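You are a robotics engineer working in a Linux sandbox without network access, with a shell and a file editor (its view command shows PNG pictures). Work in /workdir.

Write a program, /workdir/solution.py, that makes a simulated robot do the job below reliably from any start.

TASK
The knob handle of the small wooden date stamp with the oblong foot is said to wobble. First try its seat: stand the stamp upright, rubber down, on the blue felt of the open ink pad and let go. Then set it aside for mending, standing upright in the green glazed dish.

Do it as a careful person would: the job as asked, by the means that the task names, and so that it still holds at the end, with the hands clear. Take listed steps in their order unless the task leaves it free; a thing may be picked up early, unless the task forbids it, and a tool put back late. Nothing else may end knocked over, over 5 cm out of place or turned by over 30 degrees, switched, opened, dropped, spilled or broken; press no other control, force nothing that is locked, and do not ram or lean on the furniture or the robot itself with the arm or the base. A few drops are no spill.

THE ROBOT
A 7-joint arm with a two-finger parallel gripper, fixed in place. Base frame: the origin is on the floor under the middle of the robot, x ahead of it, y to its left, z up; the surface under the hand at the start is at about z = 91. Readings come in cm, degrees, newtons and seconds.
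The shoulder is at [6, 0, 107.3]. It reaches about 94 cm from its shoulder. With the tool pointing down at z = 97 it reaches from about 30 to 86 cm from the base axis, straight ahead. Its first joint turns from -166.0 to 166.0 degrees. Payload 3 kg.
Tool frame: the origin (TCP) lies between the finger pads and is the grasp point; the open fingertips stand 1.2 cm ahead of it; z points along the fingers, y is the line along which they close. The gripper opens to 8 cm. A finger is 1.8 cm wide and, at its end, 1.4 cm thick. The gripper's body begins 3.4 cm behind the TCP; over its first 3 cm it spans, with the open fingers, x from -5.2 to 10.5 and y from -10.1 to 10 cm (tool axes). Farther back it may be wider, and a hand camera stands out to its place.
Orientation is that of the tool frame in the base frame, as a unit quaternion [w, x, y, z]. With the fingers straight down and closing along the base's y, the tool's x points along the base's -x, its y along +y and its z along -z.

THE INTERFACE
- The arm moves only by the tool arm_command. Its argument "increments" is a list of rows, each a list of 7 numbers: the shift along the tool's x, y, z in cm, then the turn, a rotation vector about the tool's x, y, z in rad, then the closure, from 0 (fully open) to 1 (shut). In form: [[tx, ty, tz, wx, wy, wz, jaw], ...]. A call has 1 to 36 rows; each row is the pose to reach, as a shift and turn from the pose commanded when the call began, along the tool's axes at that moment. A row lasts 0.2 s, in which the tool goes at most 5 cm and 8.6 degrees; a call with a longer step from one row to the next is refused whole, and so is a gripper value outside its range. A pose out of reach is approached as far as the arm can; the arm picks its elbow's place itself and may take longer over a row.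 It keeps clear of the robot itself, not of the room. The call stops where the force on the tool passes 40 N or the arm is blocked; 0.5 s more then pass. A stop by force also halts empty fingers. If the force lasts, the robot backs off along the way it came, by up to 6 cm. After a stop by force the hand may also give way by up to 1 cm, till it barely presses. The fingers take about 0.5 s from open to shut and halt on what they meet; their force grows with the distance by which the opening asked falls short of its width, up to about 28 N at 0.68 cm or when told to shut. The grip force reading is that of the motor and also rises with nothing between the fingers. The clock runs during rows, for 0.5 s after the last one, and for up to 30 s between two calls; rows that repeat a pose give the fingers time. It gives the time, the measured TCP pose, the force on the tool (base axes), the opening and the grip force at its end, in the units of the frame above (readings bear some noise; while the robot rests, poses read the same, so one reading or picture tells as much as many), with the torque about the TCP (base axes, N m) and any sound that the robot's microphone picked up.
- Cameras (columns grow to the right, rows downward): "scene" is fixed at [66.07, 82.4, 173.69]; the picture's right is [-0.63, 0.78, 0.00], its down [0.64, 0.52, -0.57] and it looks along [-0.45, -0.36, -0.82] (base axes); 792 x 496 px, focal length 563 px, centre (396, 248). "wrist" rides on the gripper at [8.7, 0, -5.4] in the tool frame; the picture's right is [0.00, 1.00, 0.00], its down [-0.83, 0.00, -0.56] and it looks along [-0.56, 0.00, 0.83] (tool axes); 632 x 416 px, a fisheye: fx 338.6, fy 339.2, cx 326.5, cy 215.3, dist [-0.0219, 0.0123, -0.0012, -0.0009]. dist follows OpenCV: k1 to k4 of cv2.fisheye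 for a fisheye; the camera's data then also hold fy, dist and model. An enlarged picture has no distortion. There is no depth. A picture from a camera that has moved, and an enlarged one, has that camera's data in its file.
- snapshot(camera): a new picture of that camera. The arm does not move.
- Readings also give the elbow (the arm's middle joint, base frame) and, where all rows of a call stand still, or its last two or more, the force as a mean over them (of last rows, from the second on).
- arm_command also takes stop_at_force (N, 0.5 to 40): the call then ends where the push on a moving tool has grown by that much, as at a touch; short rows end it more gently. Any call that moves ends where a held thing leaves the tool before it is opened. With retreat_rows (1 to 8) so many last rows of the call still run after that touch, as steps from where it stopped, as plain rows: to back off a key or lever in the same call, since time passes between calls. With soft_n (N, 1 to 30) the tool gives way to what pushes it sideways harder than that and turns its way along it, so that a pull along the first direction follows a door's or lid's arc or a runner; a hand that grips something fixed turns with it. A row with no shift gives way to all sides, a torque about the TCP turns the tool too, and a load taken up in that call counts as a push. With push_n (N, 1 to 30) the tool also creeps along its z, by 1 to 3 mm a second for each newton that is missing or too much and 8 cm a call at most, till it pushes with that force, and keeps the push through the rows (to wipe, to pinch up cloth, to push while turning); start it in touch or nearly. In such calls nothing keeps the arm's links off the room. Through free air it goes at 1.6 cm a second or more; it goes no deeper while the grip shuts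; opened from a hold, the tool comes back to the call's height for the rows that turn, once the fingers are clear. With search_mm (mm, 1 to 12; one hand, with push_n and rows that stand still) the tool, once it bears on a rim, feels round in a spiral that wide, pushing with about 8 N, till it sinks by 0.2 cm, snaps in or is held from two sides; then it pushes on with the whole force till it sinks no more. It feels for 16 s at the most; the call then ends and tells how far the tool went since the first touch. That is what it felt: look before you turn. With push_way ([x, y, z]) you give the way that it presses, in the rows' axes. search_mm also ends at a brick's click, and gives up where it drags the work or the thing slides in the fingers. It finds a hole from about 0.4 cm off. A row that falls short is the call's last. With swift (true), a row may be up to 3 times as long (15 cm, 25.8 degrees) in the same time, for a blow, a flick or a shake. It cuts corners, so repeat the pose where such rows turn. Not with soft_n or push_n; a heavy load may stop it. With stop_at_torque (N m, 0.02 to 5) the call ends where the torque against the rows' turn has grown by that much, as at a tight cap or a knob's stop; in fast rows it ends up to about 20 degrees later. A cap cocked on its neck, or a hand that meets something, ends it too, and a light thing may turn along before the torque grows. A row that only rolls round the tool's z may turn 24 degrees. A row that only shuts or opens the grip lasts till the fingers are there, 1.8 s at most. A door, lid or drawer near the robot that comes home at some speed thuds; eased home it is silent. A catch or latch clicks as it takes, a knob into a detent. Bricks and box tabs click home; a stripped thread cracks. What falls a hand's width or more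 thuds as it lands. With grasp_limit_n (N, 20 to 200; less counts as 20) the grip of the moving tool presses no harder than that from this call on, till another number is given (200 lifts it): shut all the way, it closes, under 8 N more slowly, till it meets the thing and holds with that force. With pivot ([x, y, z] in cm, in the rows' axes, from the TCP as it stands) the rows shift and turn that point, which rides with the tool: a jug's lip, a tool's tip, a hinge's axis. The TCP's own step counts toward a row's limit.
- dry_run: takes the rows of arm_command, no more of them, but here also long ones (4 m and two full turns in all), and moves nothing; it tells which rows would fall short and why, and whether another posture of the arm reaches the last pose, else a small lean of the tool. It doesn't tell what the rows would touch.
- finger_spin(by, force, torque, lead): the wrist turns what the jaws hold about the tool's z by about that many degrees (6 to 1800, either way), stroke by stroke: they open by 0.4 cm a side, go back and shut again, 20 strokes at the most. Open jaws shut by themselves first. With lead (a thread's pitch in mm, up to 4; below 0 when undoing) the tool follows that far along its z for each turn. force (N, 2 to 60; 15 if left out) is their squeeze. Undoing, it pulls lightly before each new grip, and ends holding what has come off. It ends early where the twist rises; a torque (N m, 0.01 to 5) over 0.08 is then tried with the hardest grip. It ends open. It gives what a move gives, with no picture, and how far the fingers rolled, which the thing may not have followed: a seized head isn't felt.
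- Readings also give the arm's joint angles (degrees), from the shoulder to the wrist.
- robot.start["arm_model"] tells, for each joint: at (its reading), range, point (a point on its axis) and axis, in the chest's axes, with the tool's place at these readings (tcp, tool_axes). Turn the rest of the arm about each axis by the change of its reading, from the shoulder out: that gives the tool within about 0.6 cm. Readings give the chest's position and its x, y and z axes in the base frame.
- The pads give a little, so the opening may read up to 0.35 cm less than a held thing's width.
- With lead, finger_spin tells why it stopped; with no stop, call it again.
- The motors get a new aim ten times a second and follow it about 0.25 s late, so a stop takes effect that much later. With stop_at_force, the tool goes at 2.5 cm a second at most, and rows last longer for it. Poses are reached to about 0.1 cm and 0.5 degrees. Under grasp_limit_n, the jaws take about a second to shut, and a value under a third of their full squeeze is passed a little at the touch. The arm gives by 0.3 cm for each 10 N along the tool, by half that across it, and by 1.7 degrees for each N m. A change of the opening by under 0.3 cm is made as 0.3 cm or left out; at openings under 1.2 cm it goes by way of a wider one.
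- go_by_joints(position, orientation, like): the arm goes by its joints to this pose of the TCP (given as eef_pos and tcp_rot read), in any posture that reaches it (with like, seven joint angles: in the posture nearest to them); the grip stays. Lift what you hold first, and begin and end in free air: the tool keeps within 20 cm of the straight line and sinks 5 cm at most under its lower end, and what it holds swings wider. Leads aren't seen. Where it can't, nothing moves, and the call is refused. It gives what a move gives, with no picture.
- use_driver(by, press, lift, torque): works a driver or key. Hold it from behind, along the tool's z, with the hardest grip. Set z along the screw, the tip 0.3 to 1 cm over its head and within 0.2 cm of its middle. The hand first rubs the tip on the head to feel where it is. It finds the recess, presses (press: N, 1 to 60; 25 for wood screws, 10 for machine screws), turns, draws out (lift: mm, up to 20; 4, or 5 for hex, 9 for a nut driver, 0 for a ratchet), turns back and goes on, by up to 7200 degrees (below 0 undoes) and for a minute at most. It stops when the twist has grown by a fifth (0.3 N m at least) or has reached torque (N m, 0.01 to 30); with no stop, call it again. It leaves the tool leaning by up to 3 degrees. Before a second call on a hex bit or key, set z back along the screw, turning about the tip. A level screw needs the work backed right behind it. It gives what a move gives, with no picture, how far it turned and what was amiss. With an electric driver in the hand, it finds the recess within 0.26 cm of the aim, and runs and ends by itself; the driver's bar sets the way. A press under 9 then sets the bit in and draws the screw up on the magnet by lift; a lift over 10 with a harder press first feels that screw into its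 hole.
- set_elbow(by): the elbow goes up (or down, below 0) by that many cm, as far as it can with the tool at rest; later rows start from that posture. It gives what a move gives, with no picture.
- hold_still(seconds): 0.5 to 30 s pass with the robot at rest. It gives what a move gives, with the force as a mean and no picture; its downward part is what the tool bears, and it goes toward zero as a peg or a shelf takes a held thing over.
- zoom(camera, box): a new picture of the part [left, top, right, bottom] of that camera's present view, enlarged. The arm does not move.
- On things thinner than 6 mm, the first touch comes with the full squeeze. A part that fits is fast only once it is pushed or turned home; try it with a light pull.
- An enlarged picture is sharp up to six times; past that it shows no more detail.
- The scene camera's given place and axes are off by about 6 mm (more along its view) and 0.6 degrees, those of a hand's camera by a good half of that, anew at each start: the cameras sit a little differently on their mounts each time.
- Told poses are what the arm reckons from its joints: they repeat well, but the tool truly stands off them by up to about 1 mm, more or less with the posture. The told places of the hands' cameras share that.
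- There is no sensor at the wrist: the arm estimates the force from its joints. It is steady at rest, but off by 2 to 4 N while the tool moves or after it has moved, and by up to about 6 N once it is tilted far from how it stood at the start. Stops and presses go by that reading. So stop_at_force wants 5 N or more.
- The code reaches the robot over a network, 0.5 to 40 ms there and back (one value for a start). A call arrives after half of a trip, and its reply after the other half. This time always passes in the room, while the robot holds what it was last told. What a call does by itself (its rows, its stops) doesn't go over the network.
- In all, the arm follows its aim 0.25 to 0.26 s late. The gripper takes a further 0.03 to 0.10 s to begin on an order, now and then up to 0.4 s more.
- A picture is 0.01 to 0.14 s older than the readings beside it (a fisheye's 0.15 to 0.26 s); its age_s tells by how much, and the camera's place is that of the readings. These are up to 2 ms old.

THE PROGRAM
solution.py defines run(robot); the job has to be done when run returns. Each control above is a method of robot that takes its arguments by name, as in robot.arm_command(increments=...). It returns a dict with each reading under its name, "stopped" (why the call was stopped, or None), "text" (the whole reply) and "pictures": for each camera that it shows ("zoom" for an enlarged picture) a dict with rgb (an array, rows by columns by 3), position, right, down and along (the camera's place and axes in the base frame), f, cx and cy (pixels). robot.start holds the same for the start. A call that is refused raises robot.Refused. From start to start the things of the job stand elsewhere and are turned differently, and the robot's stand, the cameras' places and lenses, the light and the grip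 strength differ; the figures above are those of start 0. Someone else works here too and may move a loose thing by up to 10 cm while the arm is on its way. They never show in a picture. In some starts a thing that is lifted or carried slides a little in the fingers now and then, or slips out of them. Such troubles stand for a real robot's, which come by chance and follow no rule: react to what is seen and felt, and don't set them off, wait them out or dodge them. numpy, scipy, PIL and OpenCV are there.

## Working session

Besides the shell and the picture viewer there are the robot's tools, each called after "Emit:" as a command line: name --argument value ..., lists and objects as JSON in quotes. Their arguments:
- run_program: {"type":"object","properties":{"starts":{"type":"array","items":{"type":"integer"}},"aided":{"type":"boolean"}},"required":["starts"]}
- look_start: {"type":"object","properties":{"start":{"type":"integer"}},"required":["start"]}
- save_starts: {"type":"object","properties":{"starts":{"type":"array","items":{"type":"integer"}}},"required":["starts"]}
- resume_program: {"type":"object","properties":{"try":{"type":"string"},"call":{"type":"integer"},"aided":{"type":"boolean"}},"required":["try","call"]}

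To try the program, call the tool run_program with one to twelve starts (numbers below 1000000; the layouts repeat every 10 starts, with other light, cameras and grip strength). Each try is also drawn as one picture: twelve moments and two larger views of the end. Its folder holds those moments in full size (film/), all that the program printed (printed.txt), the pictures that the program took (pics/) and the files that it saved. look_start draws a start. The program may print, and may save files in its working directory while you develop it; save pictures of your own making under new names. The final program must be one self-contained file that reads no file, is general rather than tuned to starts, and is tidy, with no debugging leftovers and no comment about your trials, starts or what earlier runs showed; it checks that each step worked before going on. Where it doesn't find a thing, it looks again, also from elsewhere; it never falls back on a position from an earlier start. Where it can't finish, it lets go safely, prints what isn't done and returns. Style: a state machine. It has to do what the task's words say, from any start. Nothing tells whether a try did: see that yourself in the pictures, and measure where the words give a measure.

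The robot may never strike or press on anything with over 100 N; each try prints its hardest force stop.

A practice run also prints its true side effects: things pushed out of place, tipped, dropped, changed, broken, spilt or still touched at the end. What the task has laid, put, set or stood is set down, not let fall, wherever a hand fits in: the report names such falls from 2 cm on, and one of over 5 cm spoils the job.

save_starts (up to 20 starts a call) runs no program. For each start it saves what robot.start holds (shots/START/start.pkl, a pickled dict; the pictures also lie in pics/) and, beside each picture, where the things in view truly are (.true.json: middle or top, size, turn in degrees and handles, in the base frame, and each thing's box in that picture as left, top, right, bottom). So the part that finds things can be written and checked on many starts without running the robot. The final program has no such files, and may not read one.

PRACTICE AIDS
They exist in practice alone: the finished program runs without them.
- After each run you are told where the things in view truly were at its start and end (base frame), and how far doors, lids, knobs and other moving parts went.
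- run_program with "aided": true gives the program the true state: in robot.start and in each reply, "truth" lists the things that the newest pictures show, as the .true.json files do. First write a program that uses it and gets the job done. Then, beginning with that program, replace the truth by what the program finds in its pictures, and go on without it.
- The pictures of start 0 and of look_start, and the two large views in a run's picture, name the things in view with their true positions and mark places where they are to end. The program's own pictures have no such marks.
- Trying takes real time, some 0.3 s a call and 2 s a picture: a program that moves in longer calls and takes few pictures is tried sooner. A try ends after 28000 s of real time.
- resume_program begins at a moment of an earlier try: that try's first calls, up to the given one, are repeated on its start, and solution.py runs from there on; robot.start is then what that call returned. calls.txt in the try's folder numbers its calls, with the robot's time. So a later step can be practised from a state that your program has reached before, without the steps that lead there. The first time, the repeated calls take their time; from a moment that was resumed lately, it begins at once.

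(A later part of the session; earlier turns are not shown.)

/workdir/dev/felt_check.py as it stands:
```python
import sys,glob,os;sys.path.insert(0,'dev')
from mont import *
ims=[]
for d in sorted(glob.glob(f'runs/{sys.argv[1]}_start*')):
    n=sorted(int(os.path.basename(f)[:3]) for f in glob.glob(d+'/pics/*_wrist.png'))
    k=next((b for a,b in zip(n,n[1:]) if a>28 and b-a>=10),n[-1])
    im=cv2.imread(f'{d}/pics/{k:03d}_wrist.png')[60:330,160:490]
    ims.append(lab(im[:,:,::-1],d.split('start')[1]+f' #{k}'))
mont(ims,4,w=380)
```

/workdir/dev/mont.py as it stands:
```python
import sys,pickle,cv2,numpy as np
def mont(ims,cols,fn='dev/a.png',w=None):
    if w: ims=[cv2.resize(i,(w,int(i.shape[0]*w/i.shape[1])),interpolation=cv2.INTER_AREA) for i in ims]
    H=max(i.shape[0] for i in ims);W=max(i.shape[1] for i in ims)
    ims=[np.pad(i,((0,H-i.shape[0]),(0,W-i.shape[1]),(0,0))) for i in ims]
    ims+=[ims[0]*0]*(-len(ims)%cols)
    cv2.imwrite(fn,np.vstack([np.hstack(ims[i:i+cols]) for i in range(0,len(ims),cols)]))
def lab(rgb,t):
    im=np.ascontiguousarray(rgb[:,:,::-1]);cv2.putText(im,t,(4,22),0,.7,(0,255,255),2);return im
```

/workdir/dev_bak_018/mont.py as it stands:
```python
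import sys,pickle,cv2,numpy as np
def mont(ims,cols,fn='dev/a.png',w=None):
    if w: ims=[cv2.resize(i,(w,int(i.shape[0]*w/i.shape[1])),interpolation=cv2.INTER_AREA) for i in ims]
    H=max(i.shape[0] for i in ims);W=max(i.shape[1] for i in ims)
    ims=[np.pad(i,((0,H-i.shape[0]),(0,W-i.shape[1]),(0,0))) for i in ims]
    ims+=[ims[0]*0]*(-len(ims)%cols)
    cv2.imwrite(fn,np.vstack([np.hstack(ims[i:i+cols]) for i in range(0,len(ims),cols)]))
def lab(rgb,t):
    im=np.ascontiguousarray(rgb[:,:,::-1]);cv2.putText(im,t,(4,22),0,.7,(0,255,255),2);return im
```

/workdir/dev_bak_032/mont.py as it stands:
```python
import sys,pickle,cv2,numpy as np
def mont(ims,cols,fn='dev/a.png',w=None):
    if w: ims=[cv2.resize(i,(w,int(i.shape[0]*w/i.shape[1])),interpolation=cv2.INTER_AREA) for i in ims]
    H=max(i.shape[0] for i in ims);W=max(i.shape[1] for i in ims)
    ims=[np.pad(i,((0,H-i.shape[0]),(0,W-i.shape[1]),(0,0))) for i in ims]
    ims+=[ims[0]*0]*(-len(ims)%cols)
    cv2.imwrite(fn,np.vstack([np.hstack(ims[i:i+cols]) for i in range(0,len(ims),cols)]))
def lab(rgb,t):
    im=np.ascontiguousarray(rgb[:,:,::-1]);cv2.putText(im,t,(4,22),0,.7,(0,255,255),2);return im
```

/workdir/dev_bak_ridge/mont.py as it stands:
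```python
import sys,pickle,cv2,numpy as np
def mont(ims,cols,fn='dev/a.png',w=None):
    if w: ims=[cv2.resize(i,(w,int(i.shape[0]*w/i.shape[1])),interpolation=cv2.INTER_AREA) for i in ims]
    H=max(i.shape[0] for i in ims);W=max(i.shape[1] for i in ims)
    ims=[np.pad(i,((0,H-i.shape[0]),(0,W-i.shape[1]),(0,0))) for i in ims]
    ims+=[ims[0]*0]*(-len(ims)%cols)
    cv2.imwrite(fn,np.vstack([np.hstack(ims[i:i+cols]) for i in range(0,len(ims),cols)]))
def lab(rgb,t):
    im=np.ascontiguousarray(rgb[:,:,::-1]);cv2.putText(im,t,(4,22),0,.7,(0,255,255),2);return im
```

View /workdir/dev/b.png

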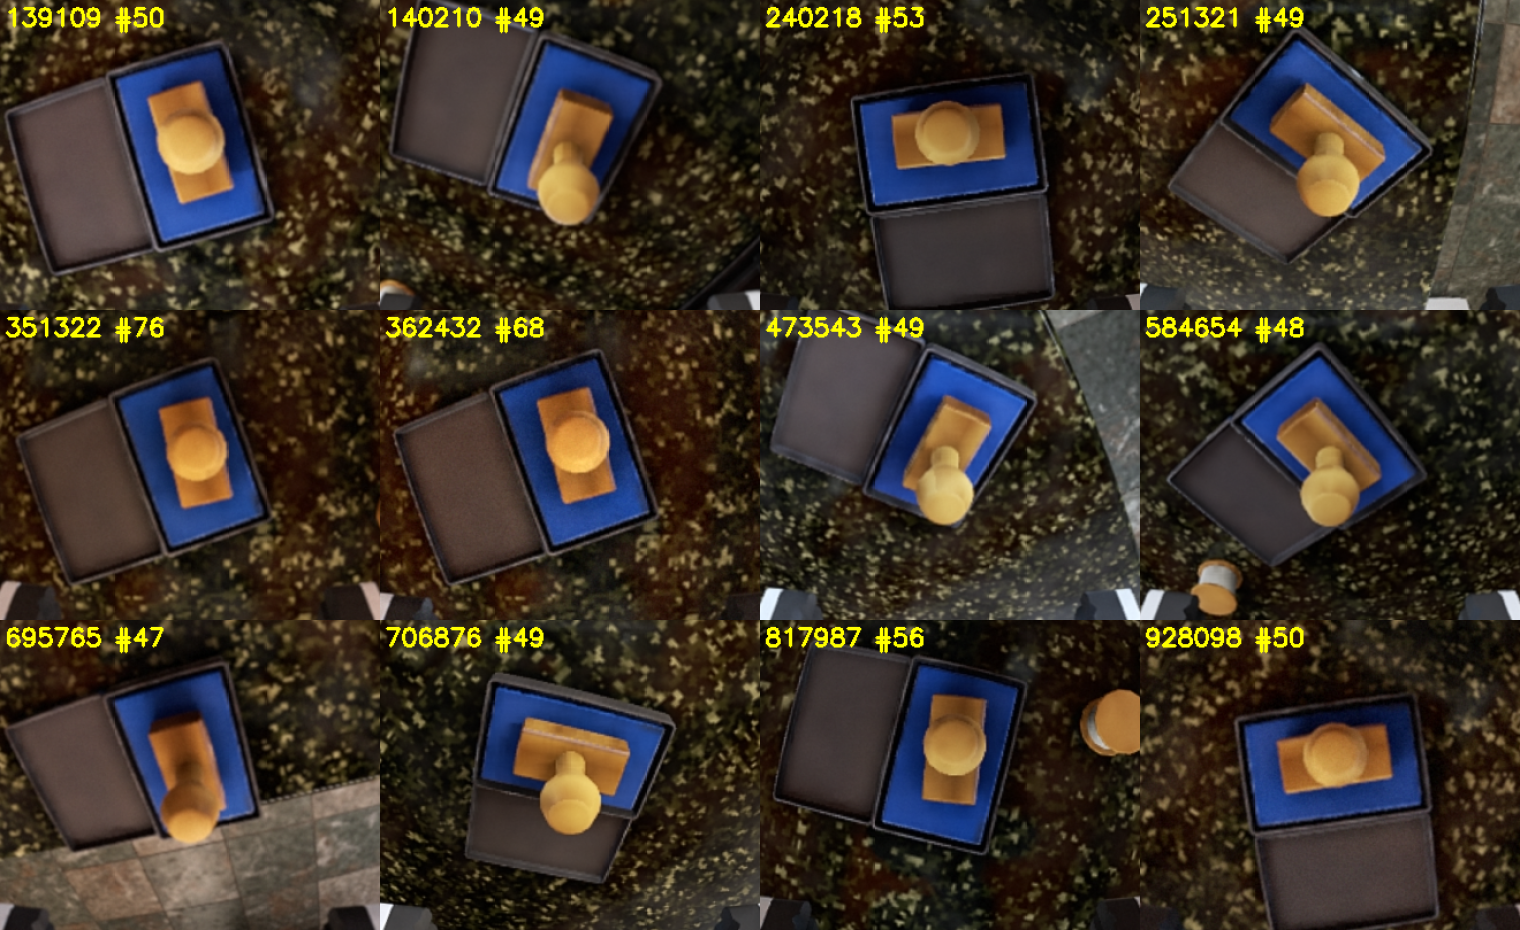

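View /workdir/dev/a.png

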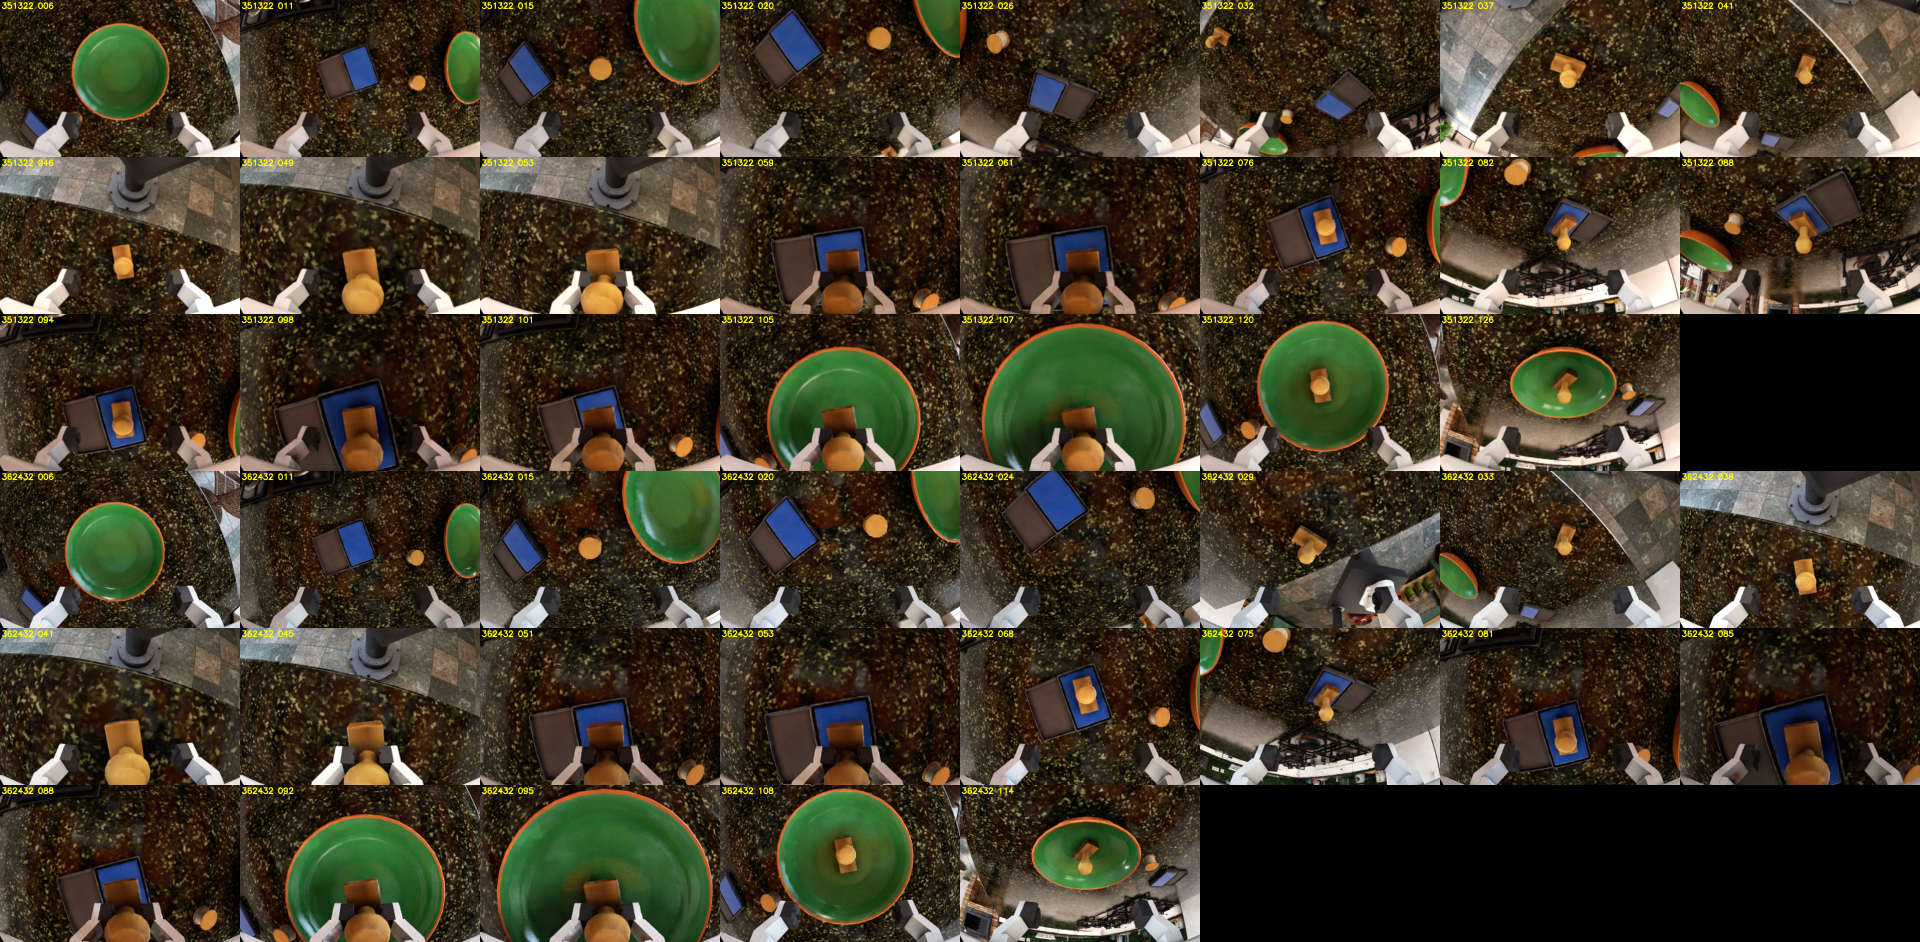

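Emit:
run_program --starts '[460510,571621,682732,793843,804954,915065,126176,237287,348398,459409,560518,671627]'

```text
start 460510: the program ran to its end; ended at 87 s after 75 calls; force stops 0; side effects: none; picture: runs/038_start460510/film.png
truly, at the start (base frame, cm): date stamp middle [33.7, 47.2, 94.5], turned -117.0 degrees; ink pad top [2.0, 72.4, 92.4], turned -171.0 degrees; quince bowl top [57.4, 41.7, 91.7], turned -31.0 degrees; green glazed dish middle [57.4, 41.7, 94.1], turned -31.0 degrees; wick reel middle [25.0, 66.7, 92.5], turned 0.0 degrees
truly, at the end (base frame, cm): date stamp middle [57.5, 41.2, 95.2], turned 142.0 degrees; ink pad top [2.0, 72.4, 92.4], turned -171.0 degrees; quince bowl top [57.4, 41.7, 91.7], turned -31.0 degrees; green glazed dish middle [57.4, 41.7, 94.1], turned -31.0 degrees
Done: the stamp stood free on the felt and now stands in the dish.

start 571621: the program ran to its end; ended at 92 s after 76 calls; force stops 0; side effects: none; picture: runs/038_start571621/film.png
truly, at the start (base frame, cm): date stamp middle [34.2, 32.8, 94.5], turned 141.0 degrees; ink pad top [0.2, 69.4, 92.4], turned 3.0 degrees; quince bowl top [56.2, 35.7, 91.7], turned 66.0 degrees; green glazed dish middle [56.2, 35.7, 94.1], turned 66.0 degrees; wick reel middle [49.0, 64.1, 92.5], turned -45.0 degrees
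truly, at the end (base frame, cm): date stamp middle [55.6, 35.6, 95.2], turned 143.0 degrees; ink pad top [0.2, 69.4, 92.4], turned 3.0 degrees; quince bowl top [56.2, 35.7, 91.7], turned 66.0 degrees; green glazed dish middle [56.2, 35.7, 94.1], turned 66.0 degrees; wick reel middle [49.0, 64.1, 92.5], turned -45.0 degrees
Done: the stamp stood free on the felt and now stands in the dish.

start 682732: the program ran to its end; ended at 116 s after 84 calls; force stops 0; side effects: none; picture: runs/038_start682732/film.png
truly, at the start (base frame, cm): date stamp middle [34.6, 41.0, 94.5], turned 69.0 degrees; ink pad top [49.6, 75.9, 92.4], turned 65.0 degrees; quince bowl top [73.7, 53.3, 91.7], turned 155.0 degrees; wick reel middle [57.7, 62.5, 92.5], turned -45.0 degrees; ink pad middle [46.3, 77.4, 91.8], turned 65.0 degrees
truly, at the end (base frame, cm): date stamp middle [73.6, 53.7, 95.2], turned -136.0 degrees; ink pad top [49.6, 75.9, 92.4], turned 65.0 degrees; quince bowl top [73.7, 53.3, 91.7], turned 155.0 degrees; green glazed dish middle [73.7, 53.3, 94.1], turned 155.0 degrees; wick reel middle [57.7, 62.5, 92.5], turned -45.0 degrees; ink pad middle [46.3, 77.4, 91.8], turned 65.0 degrees
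Done: the stamp stood free on the felt and now stands in the dish.

start 793843: the program ran to its end; ended at 87 s after 74 calls; force stops 0; side effects: none; picture: runs/038_start793843/film.png
truly, at the start (base frame, cm): date stamp middle [37.7, 29.5, 94.5], turned 120.0 degrees; ink pad top [16.0, 54.1, 92.4], turned -101.0 degrees; quince bowl top [67.5, 38.5, 91.7], turned 108.0 degrees; ink pad middle [19.5, 53.5, 91.8], turned -101.0 degrees
truly, at the end (base frame, cm): date stamp middle [67.0, 38.2, 95.2], turned 33.0 degrees; quince bowl top [67.5, 38.5, 91.7], turned 108.0 degrees; green glazed dish middle [67.5, 38.5, 94.1], turned 108.0 degrees; wick reel middle [51.9, 66.0, 92.5], turned -45.0 degrees
Done: the stamp stood free on the felt and now stands in the dish.

start 804954: the program ran to its end; ended at 86 s after 77 calls; force stops 0; side effects: none; picture: runs/038_start804954/film.png
truly, at the start (base frame, cm): date stamp middle [45.8, 42.0, 94.5], turned 96.0 degrees; ink pad top [34.2, 69.8, 92.4], turned -125.0 degrees; quince bowl top [58.0, 19.9, 91.7], turned 150.0 degrees; green glazed dish middle [58.0, 19.9, 94.1], turned 150.0 degrees
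truly, at the end (base frame, cm): date stamp middle [58.0, 19.8, 95.2], turned 5.0 degrees; ink pad top [34.2, 69.8, 92.4], turned -125.0 degrees; quince bowl top [58.0, 19.9, 91.7], turned 150.0 degrees; green glazed dish middle [58.0, 19.9, 94.1], turned 150.0 degrees
Done: the stamp stood free on the felt and now stands in the dish.

start 915065: the program ran to its end; ended at 90 s after 75 calls; force stops 0; side effects: none; picture: runs/038_start915065/film.png
truly, at the start (base frame, cm): date stamp middle [51.6, 8.7, 94.5], turned 116.0 degrees; ink pad top [46.0, 48.8, 92.4], turned 1.0 degrees; quince bowl top [66.2, -13.0, 91.7], turned 122.0 degrees; ink pad middle [45.9, 52.4, 91.8], turned 1.0 degrees
truly, at the end (base frame, cm): date stamp middle [66.3, -13.1, 95.2], turned 117.0 degrees; ink pad top [46.0, 48.8, 92.4], turned 1.0 degrees; quince bowl top [66.2, -13.0, 91.7], turned 122.0 degrees; green glazed dish middle [66.2, -13.0, 94.1], turned 122.0 degrees; wick reel middle [62.4, 15.0, 92.5], turned -90.0 degrees
Done: the stamp stood free on the felt and now stands in the dish.

start 126176: the program ran to its end; ended at 95 s after 79 calls; force stops 0; side effects: none; picture: runs/038_start126176/film.png
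truly, at the start (base frame, cm): date stamp middle [40.6, 43.6, 94.5], turned -157.0 degrees; ink pad top [21.9, 74.6, 92.4], turned -15.0 degrees; quince bowl top [70.8, 42.0, 91.7], turned -82.0 degrees; ink pad middle [22.8, 78.1, 91.8], turned -15.0 degrees
truly, at the end (base frame, cm): date stamp middle [70.7, 41.8, 95.2], turned 134.0 degrees; ink pad top [21.9, 74.7, 92.4], turned -15.0 degrees; quince bowl top [70.8, 42.0, 91.7], turned -82.0 degrees; green glazed dish middle [70.8, 42.0, 94.1], turned -82.0 degrees; wick reel middle [52.4, 53.6, 92.5], turned -45.0 degrees
Done: the stamp stood free on the felt and now stands in the dish.

start 237287: the program ran to its end; ended at 111 s after 83 calls; force stops 0; side effects: none; picture: runs/038_start237287/film.png
truly, at the start (base frame, cm): date stamp middle [47.9, 40.1, 94.5], turned 152.0 degrees; ink pad top [49.3, 77.2, 92.4], turned 46.0 degrees; quince bowl top [69.9, 53.4, 91.7], turned 4.0 degrees
truly, at the end (base frame, cm): date stamp middle [69.7, 52.9, 95.2], turned -166.0 degrees; ink pad top [49.3, 77.2, 92.4], turned 46.0 degrees; quince bowl top [69.9, 53.4, 91.7], turned 4.0 degrees; green glazed dish middle [69.9, 53.4, 94.1], turned 4.0 degrees; wick reel middle [59.5, 73.7, 92.5], turned -45.0 degrees; ink pad middle [46.7, 79.7, 91.8], turned 46.0 degrees
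Done: the stamp stood free on the felt and now stands in the dish.

start 348398: the program ran to its end; ended at 109 s after 81 calls; force stops 0; side effects: none; picture: runs/038_start348398/film.png
truly, at the start (base frame, cm): date stamp middle [15.0, 63.6, 94.5], turned -29.0 degrees; ink pad top [12.4, 89.4, 92.4], turned 173.0 degrees; quince bowl top [38.5, 46.5, 91.7], turned 66.0 degrees; green glazed dish middle [38.5, 46.5, 94.1], turned 66.0 degrees
truly, at the end (base frame, cm): date stamp middle [38.6, 46.4, 95.2], turned -34.0 degrees; ink pad top [12.4, 89.4, 92.4], turned 173.0 degrees; quince bowl top [38.5, 46.5, 91.7], turned 66.0 degrees; green glazed dish middle [38.5, 46.5, 94.1], turned 66.0 degrees; wick reel middle [33.8, 79.3, 92.5], turned -45.0 degrees
Done: the stamp stood free on the felt and now stands in the dish.

start 459409: the program ran to its end; ended at 99 s after 79 calls; force stops 0; side effects: none; picture: runs/038_start459409/film.png
truly, at the start (base frame, cm): date stamp middle [18.7, 39.1, 94.5], turned -153.0 degrees; ink pad top [16.1, 82.9, 92.4], turned 91.0 degrees; quince bowl top [55.6, 40.9, 91.7], turned -25.0 degrees; wick reel middle [32.0, 60.2, 92.5], turned -45.0 degrees; green glazed dish middle [55.6, 40.9, 94.1], turned -25.0 degrees; ink pad middle [12.5, 82.9, 91.8], turned 91.0 degrees
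truly, at the end (base frame, cm): date stamp middle [56.0, 41.3, 95.2], turned -137.0 degrees; ink pad top [16.1, 83.0, 92.4], turned 91.0 degrees; quince bowl top [55.6, 40.9, 91.7], turned -25.0 degrees; green glazed dish middle [55.6, 40.9, 94.1], turned -25.0 degrees; wick reel middle [32.0, 60.2, 92.5], turned -45.0 degrees
Done: the stamp stood free on the felt and now stands in the dish.

start 560518: the program ran to its end; ended at 108 s after 80 calls; force stops 0; side effects: none; picture: runs/038_start560518/film.png
truly, at the start (base frame, cm): date stamp middle [15.0, 63.6, 94.5], turned -29.0 degrees; ink pad top [12.4, 89.4, 92.4], turned 173.0 degrees; quince bowl top [38.5, 46.5, 91.7], turned 66.0 degrees; green glazed dish middle [38.5, 46.5, 94.1], turned 66.0 degrees; wick reel middle [33.8, 79.3, 92.5], turned -45.0 degrees; ink pad middle [12.0, 85.9, 91.8], turned 173.0 degrees
truly, at the end (base frame, cm): date stamp middle [38.5, 46.7, 95.2], turned -38.0 degrees; ink pad top [12.4, 89.4, 92.4], turned 173.0 degrees; quince bowl top [38.5, 46.5, 91.7], turned 66.0 degrees; green glazed dish middle [38.5, 46.5, 94.1], turned 66.0 degrees; wick reel middle [33.8, 79.3, 92.5], turned -45.0 degrees
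Done: the stamp stood free on the felt and now stands in the dish.

start 671627: the program ran to its end; ended at 111 s after 83 calls; force stops 0; side effects: none; picture: runs/038_start671627/film.png
truly, at the start (base frame, cm): date stamp middle [47.9, 40.1, 94.5], turned 152.0 degrees; ink pad top [49.3, 77.2, 92.4], turned 46.0 degrees; quince bowl top [69.9, 53.4, 91.7], turned 4.0 degrees
truly, at the end (base frame, cm): date stamp middle [69.8, 53.0, 95.2], turned -169.0 degrees; ink pad top [49.3, 77.2, 92.4], turned 46.0 degrees; quince bowl top [69.9, 53.4, 91.7], turned 4.0 degrees; green glazed dish middle [69.9, 53.4, 94.1], turned 4.0 degrees; wick reel middle [59.5, 73.7, 92.5], turned -45.0 degrees; ink pad middle [46.7, 79.7, 91.8], turned 46.0 degrees
Done: the stamp stood free on the felt and now stands in the dish.
```

```bash
cd /workdir && python dev/felt_check.py 038; cmp solution.py runs/036_start11110/solution.py && cmp solution.py runs/038_start671627/solution.py && echo "final file = tested file"; grep -nE "truth|pickle|open\(|dev only|_pre\b" solution.py; awk 'length>120' solution.py | wc -l; grep -l slipped runs/03[678]_*/printed.txt
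```

```text
final file = tested file
0
runs/036_start33332/printed.txt
```

View /workdir/dev/a.png

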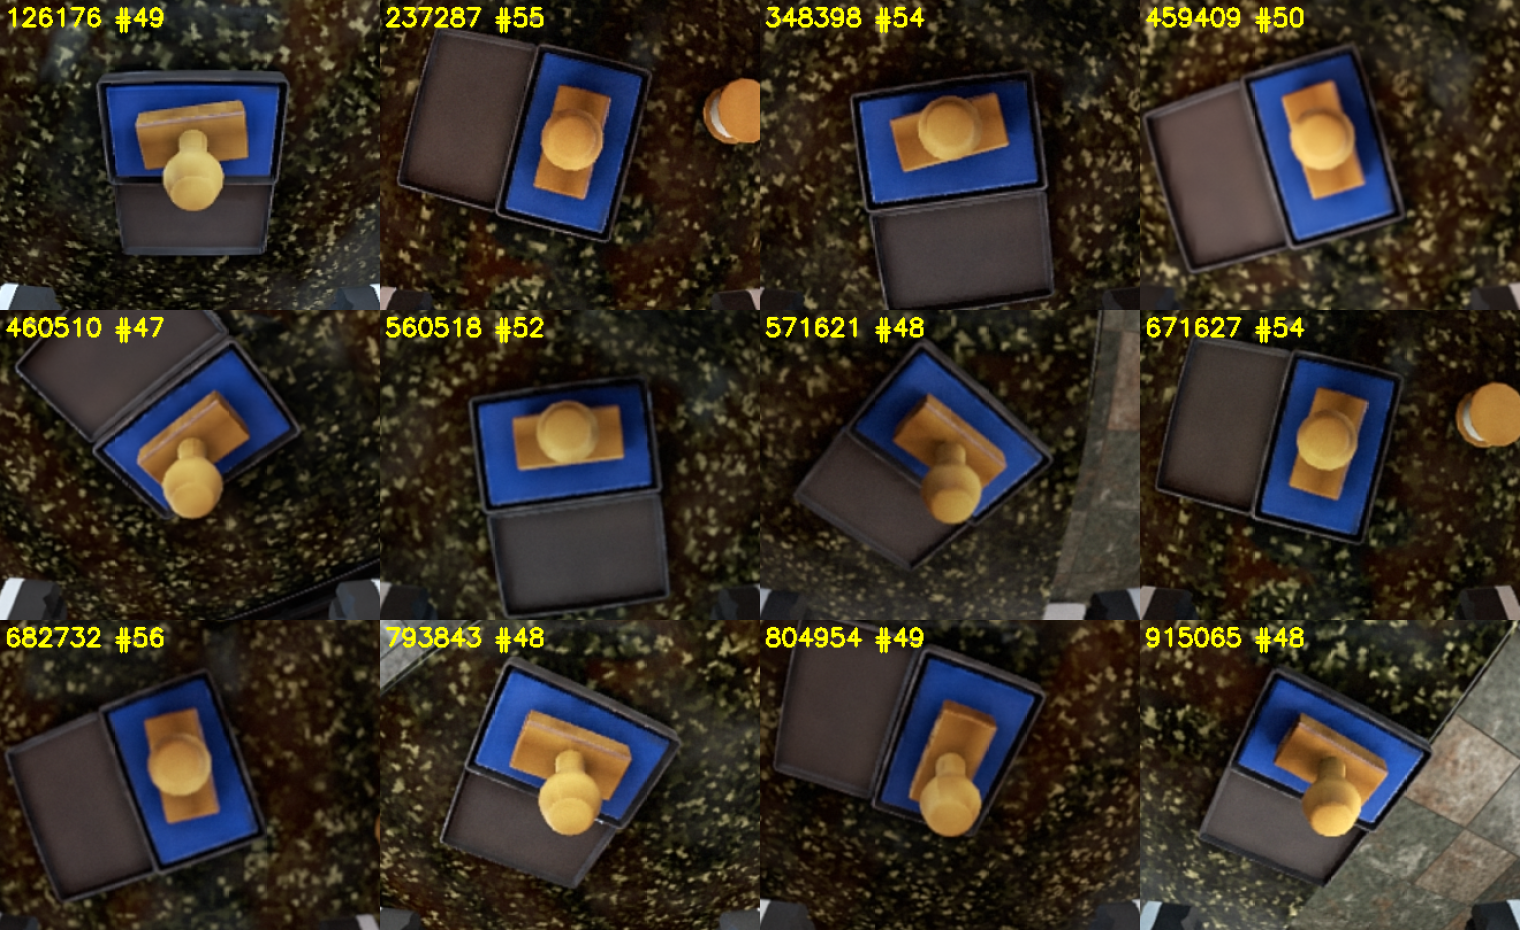

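```bash
cd /workdir && ls -la solution.py && wc -l solution.py && python3 -c "import ast;ast.parse(open('solution.py').read());print('parses')" && grep -nE "truth|open\(|imread|imwrite|pickle|np\.load|np\.save" solution.py; echo "grep rc=$?"
```

```text
-rw-r--r-- 1 agent agent 69227 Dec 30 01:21 solution.py
1393 solution.py
parses
grep rc=1
```

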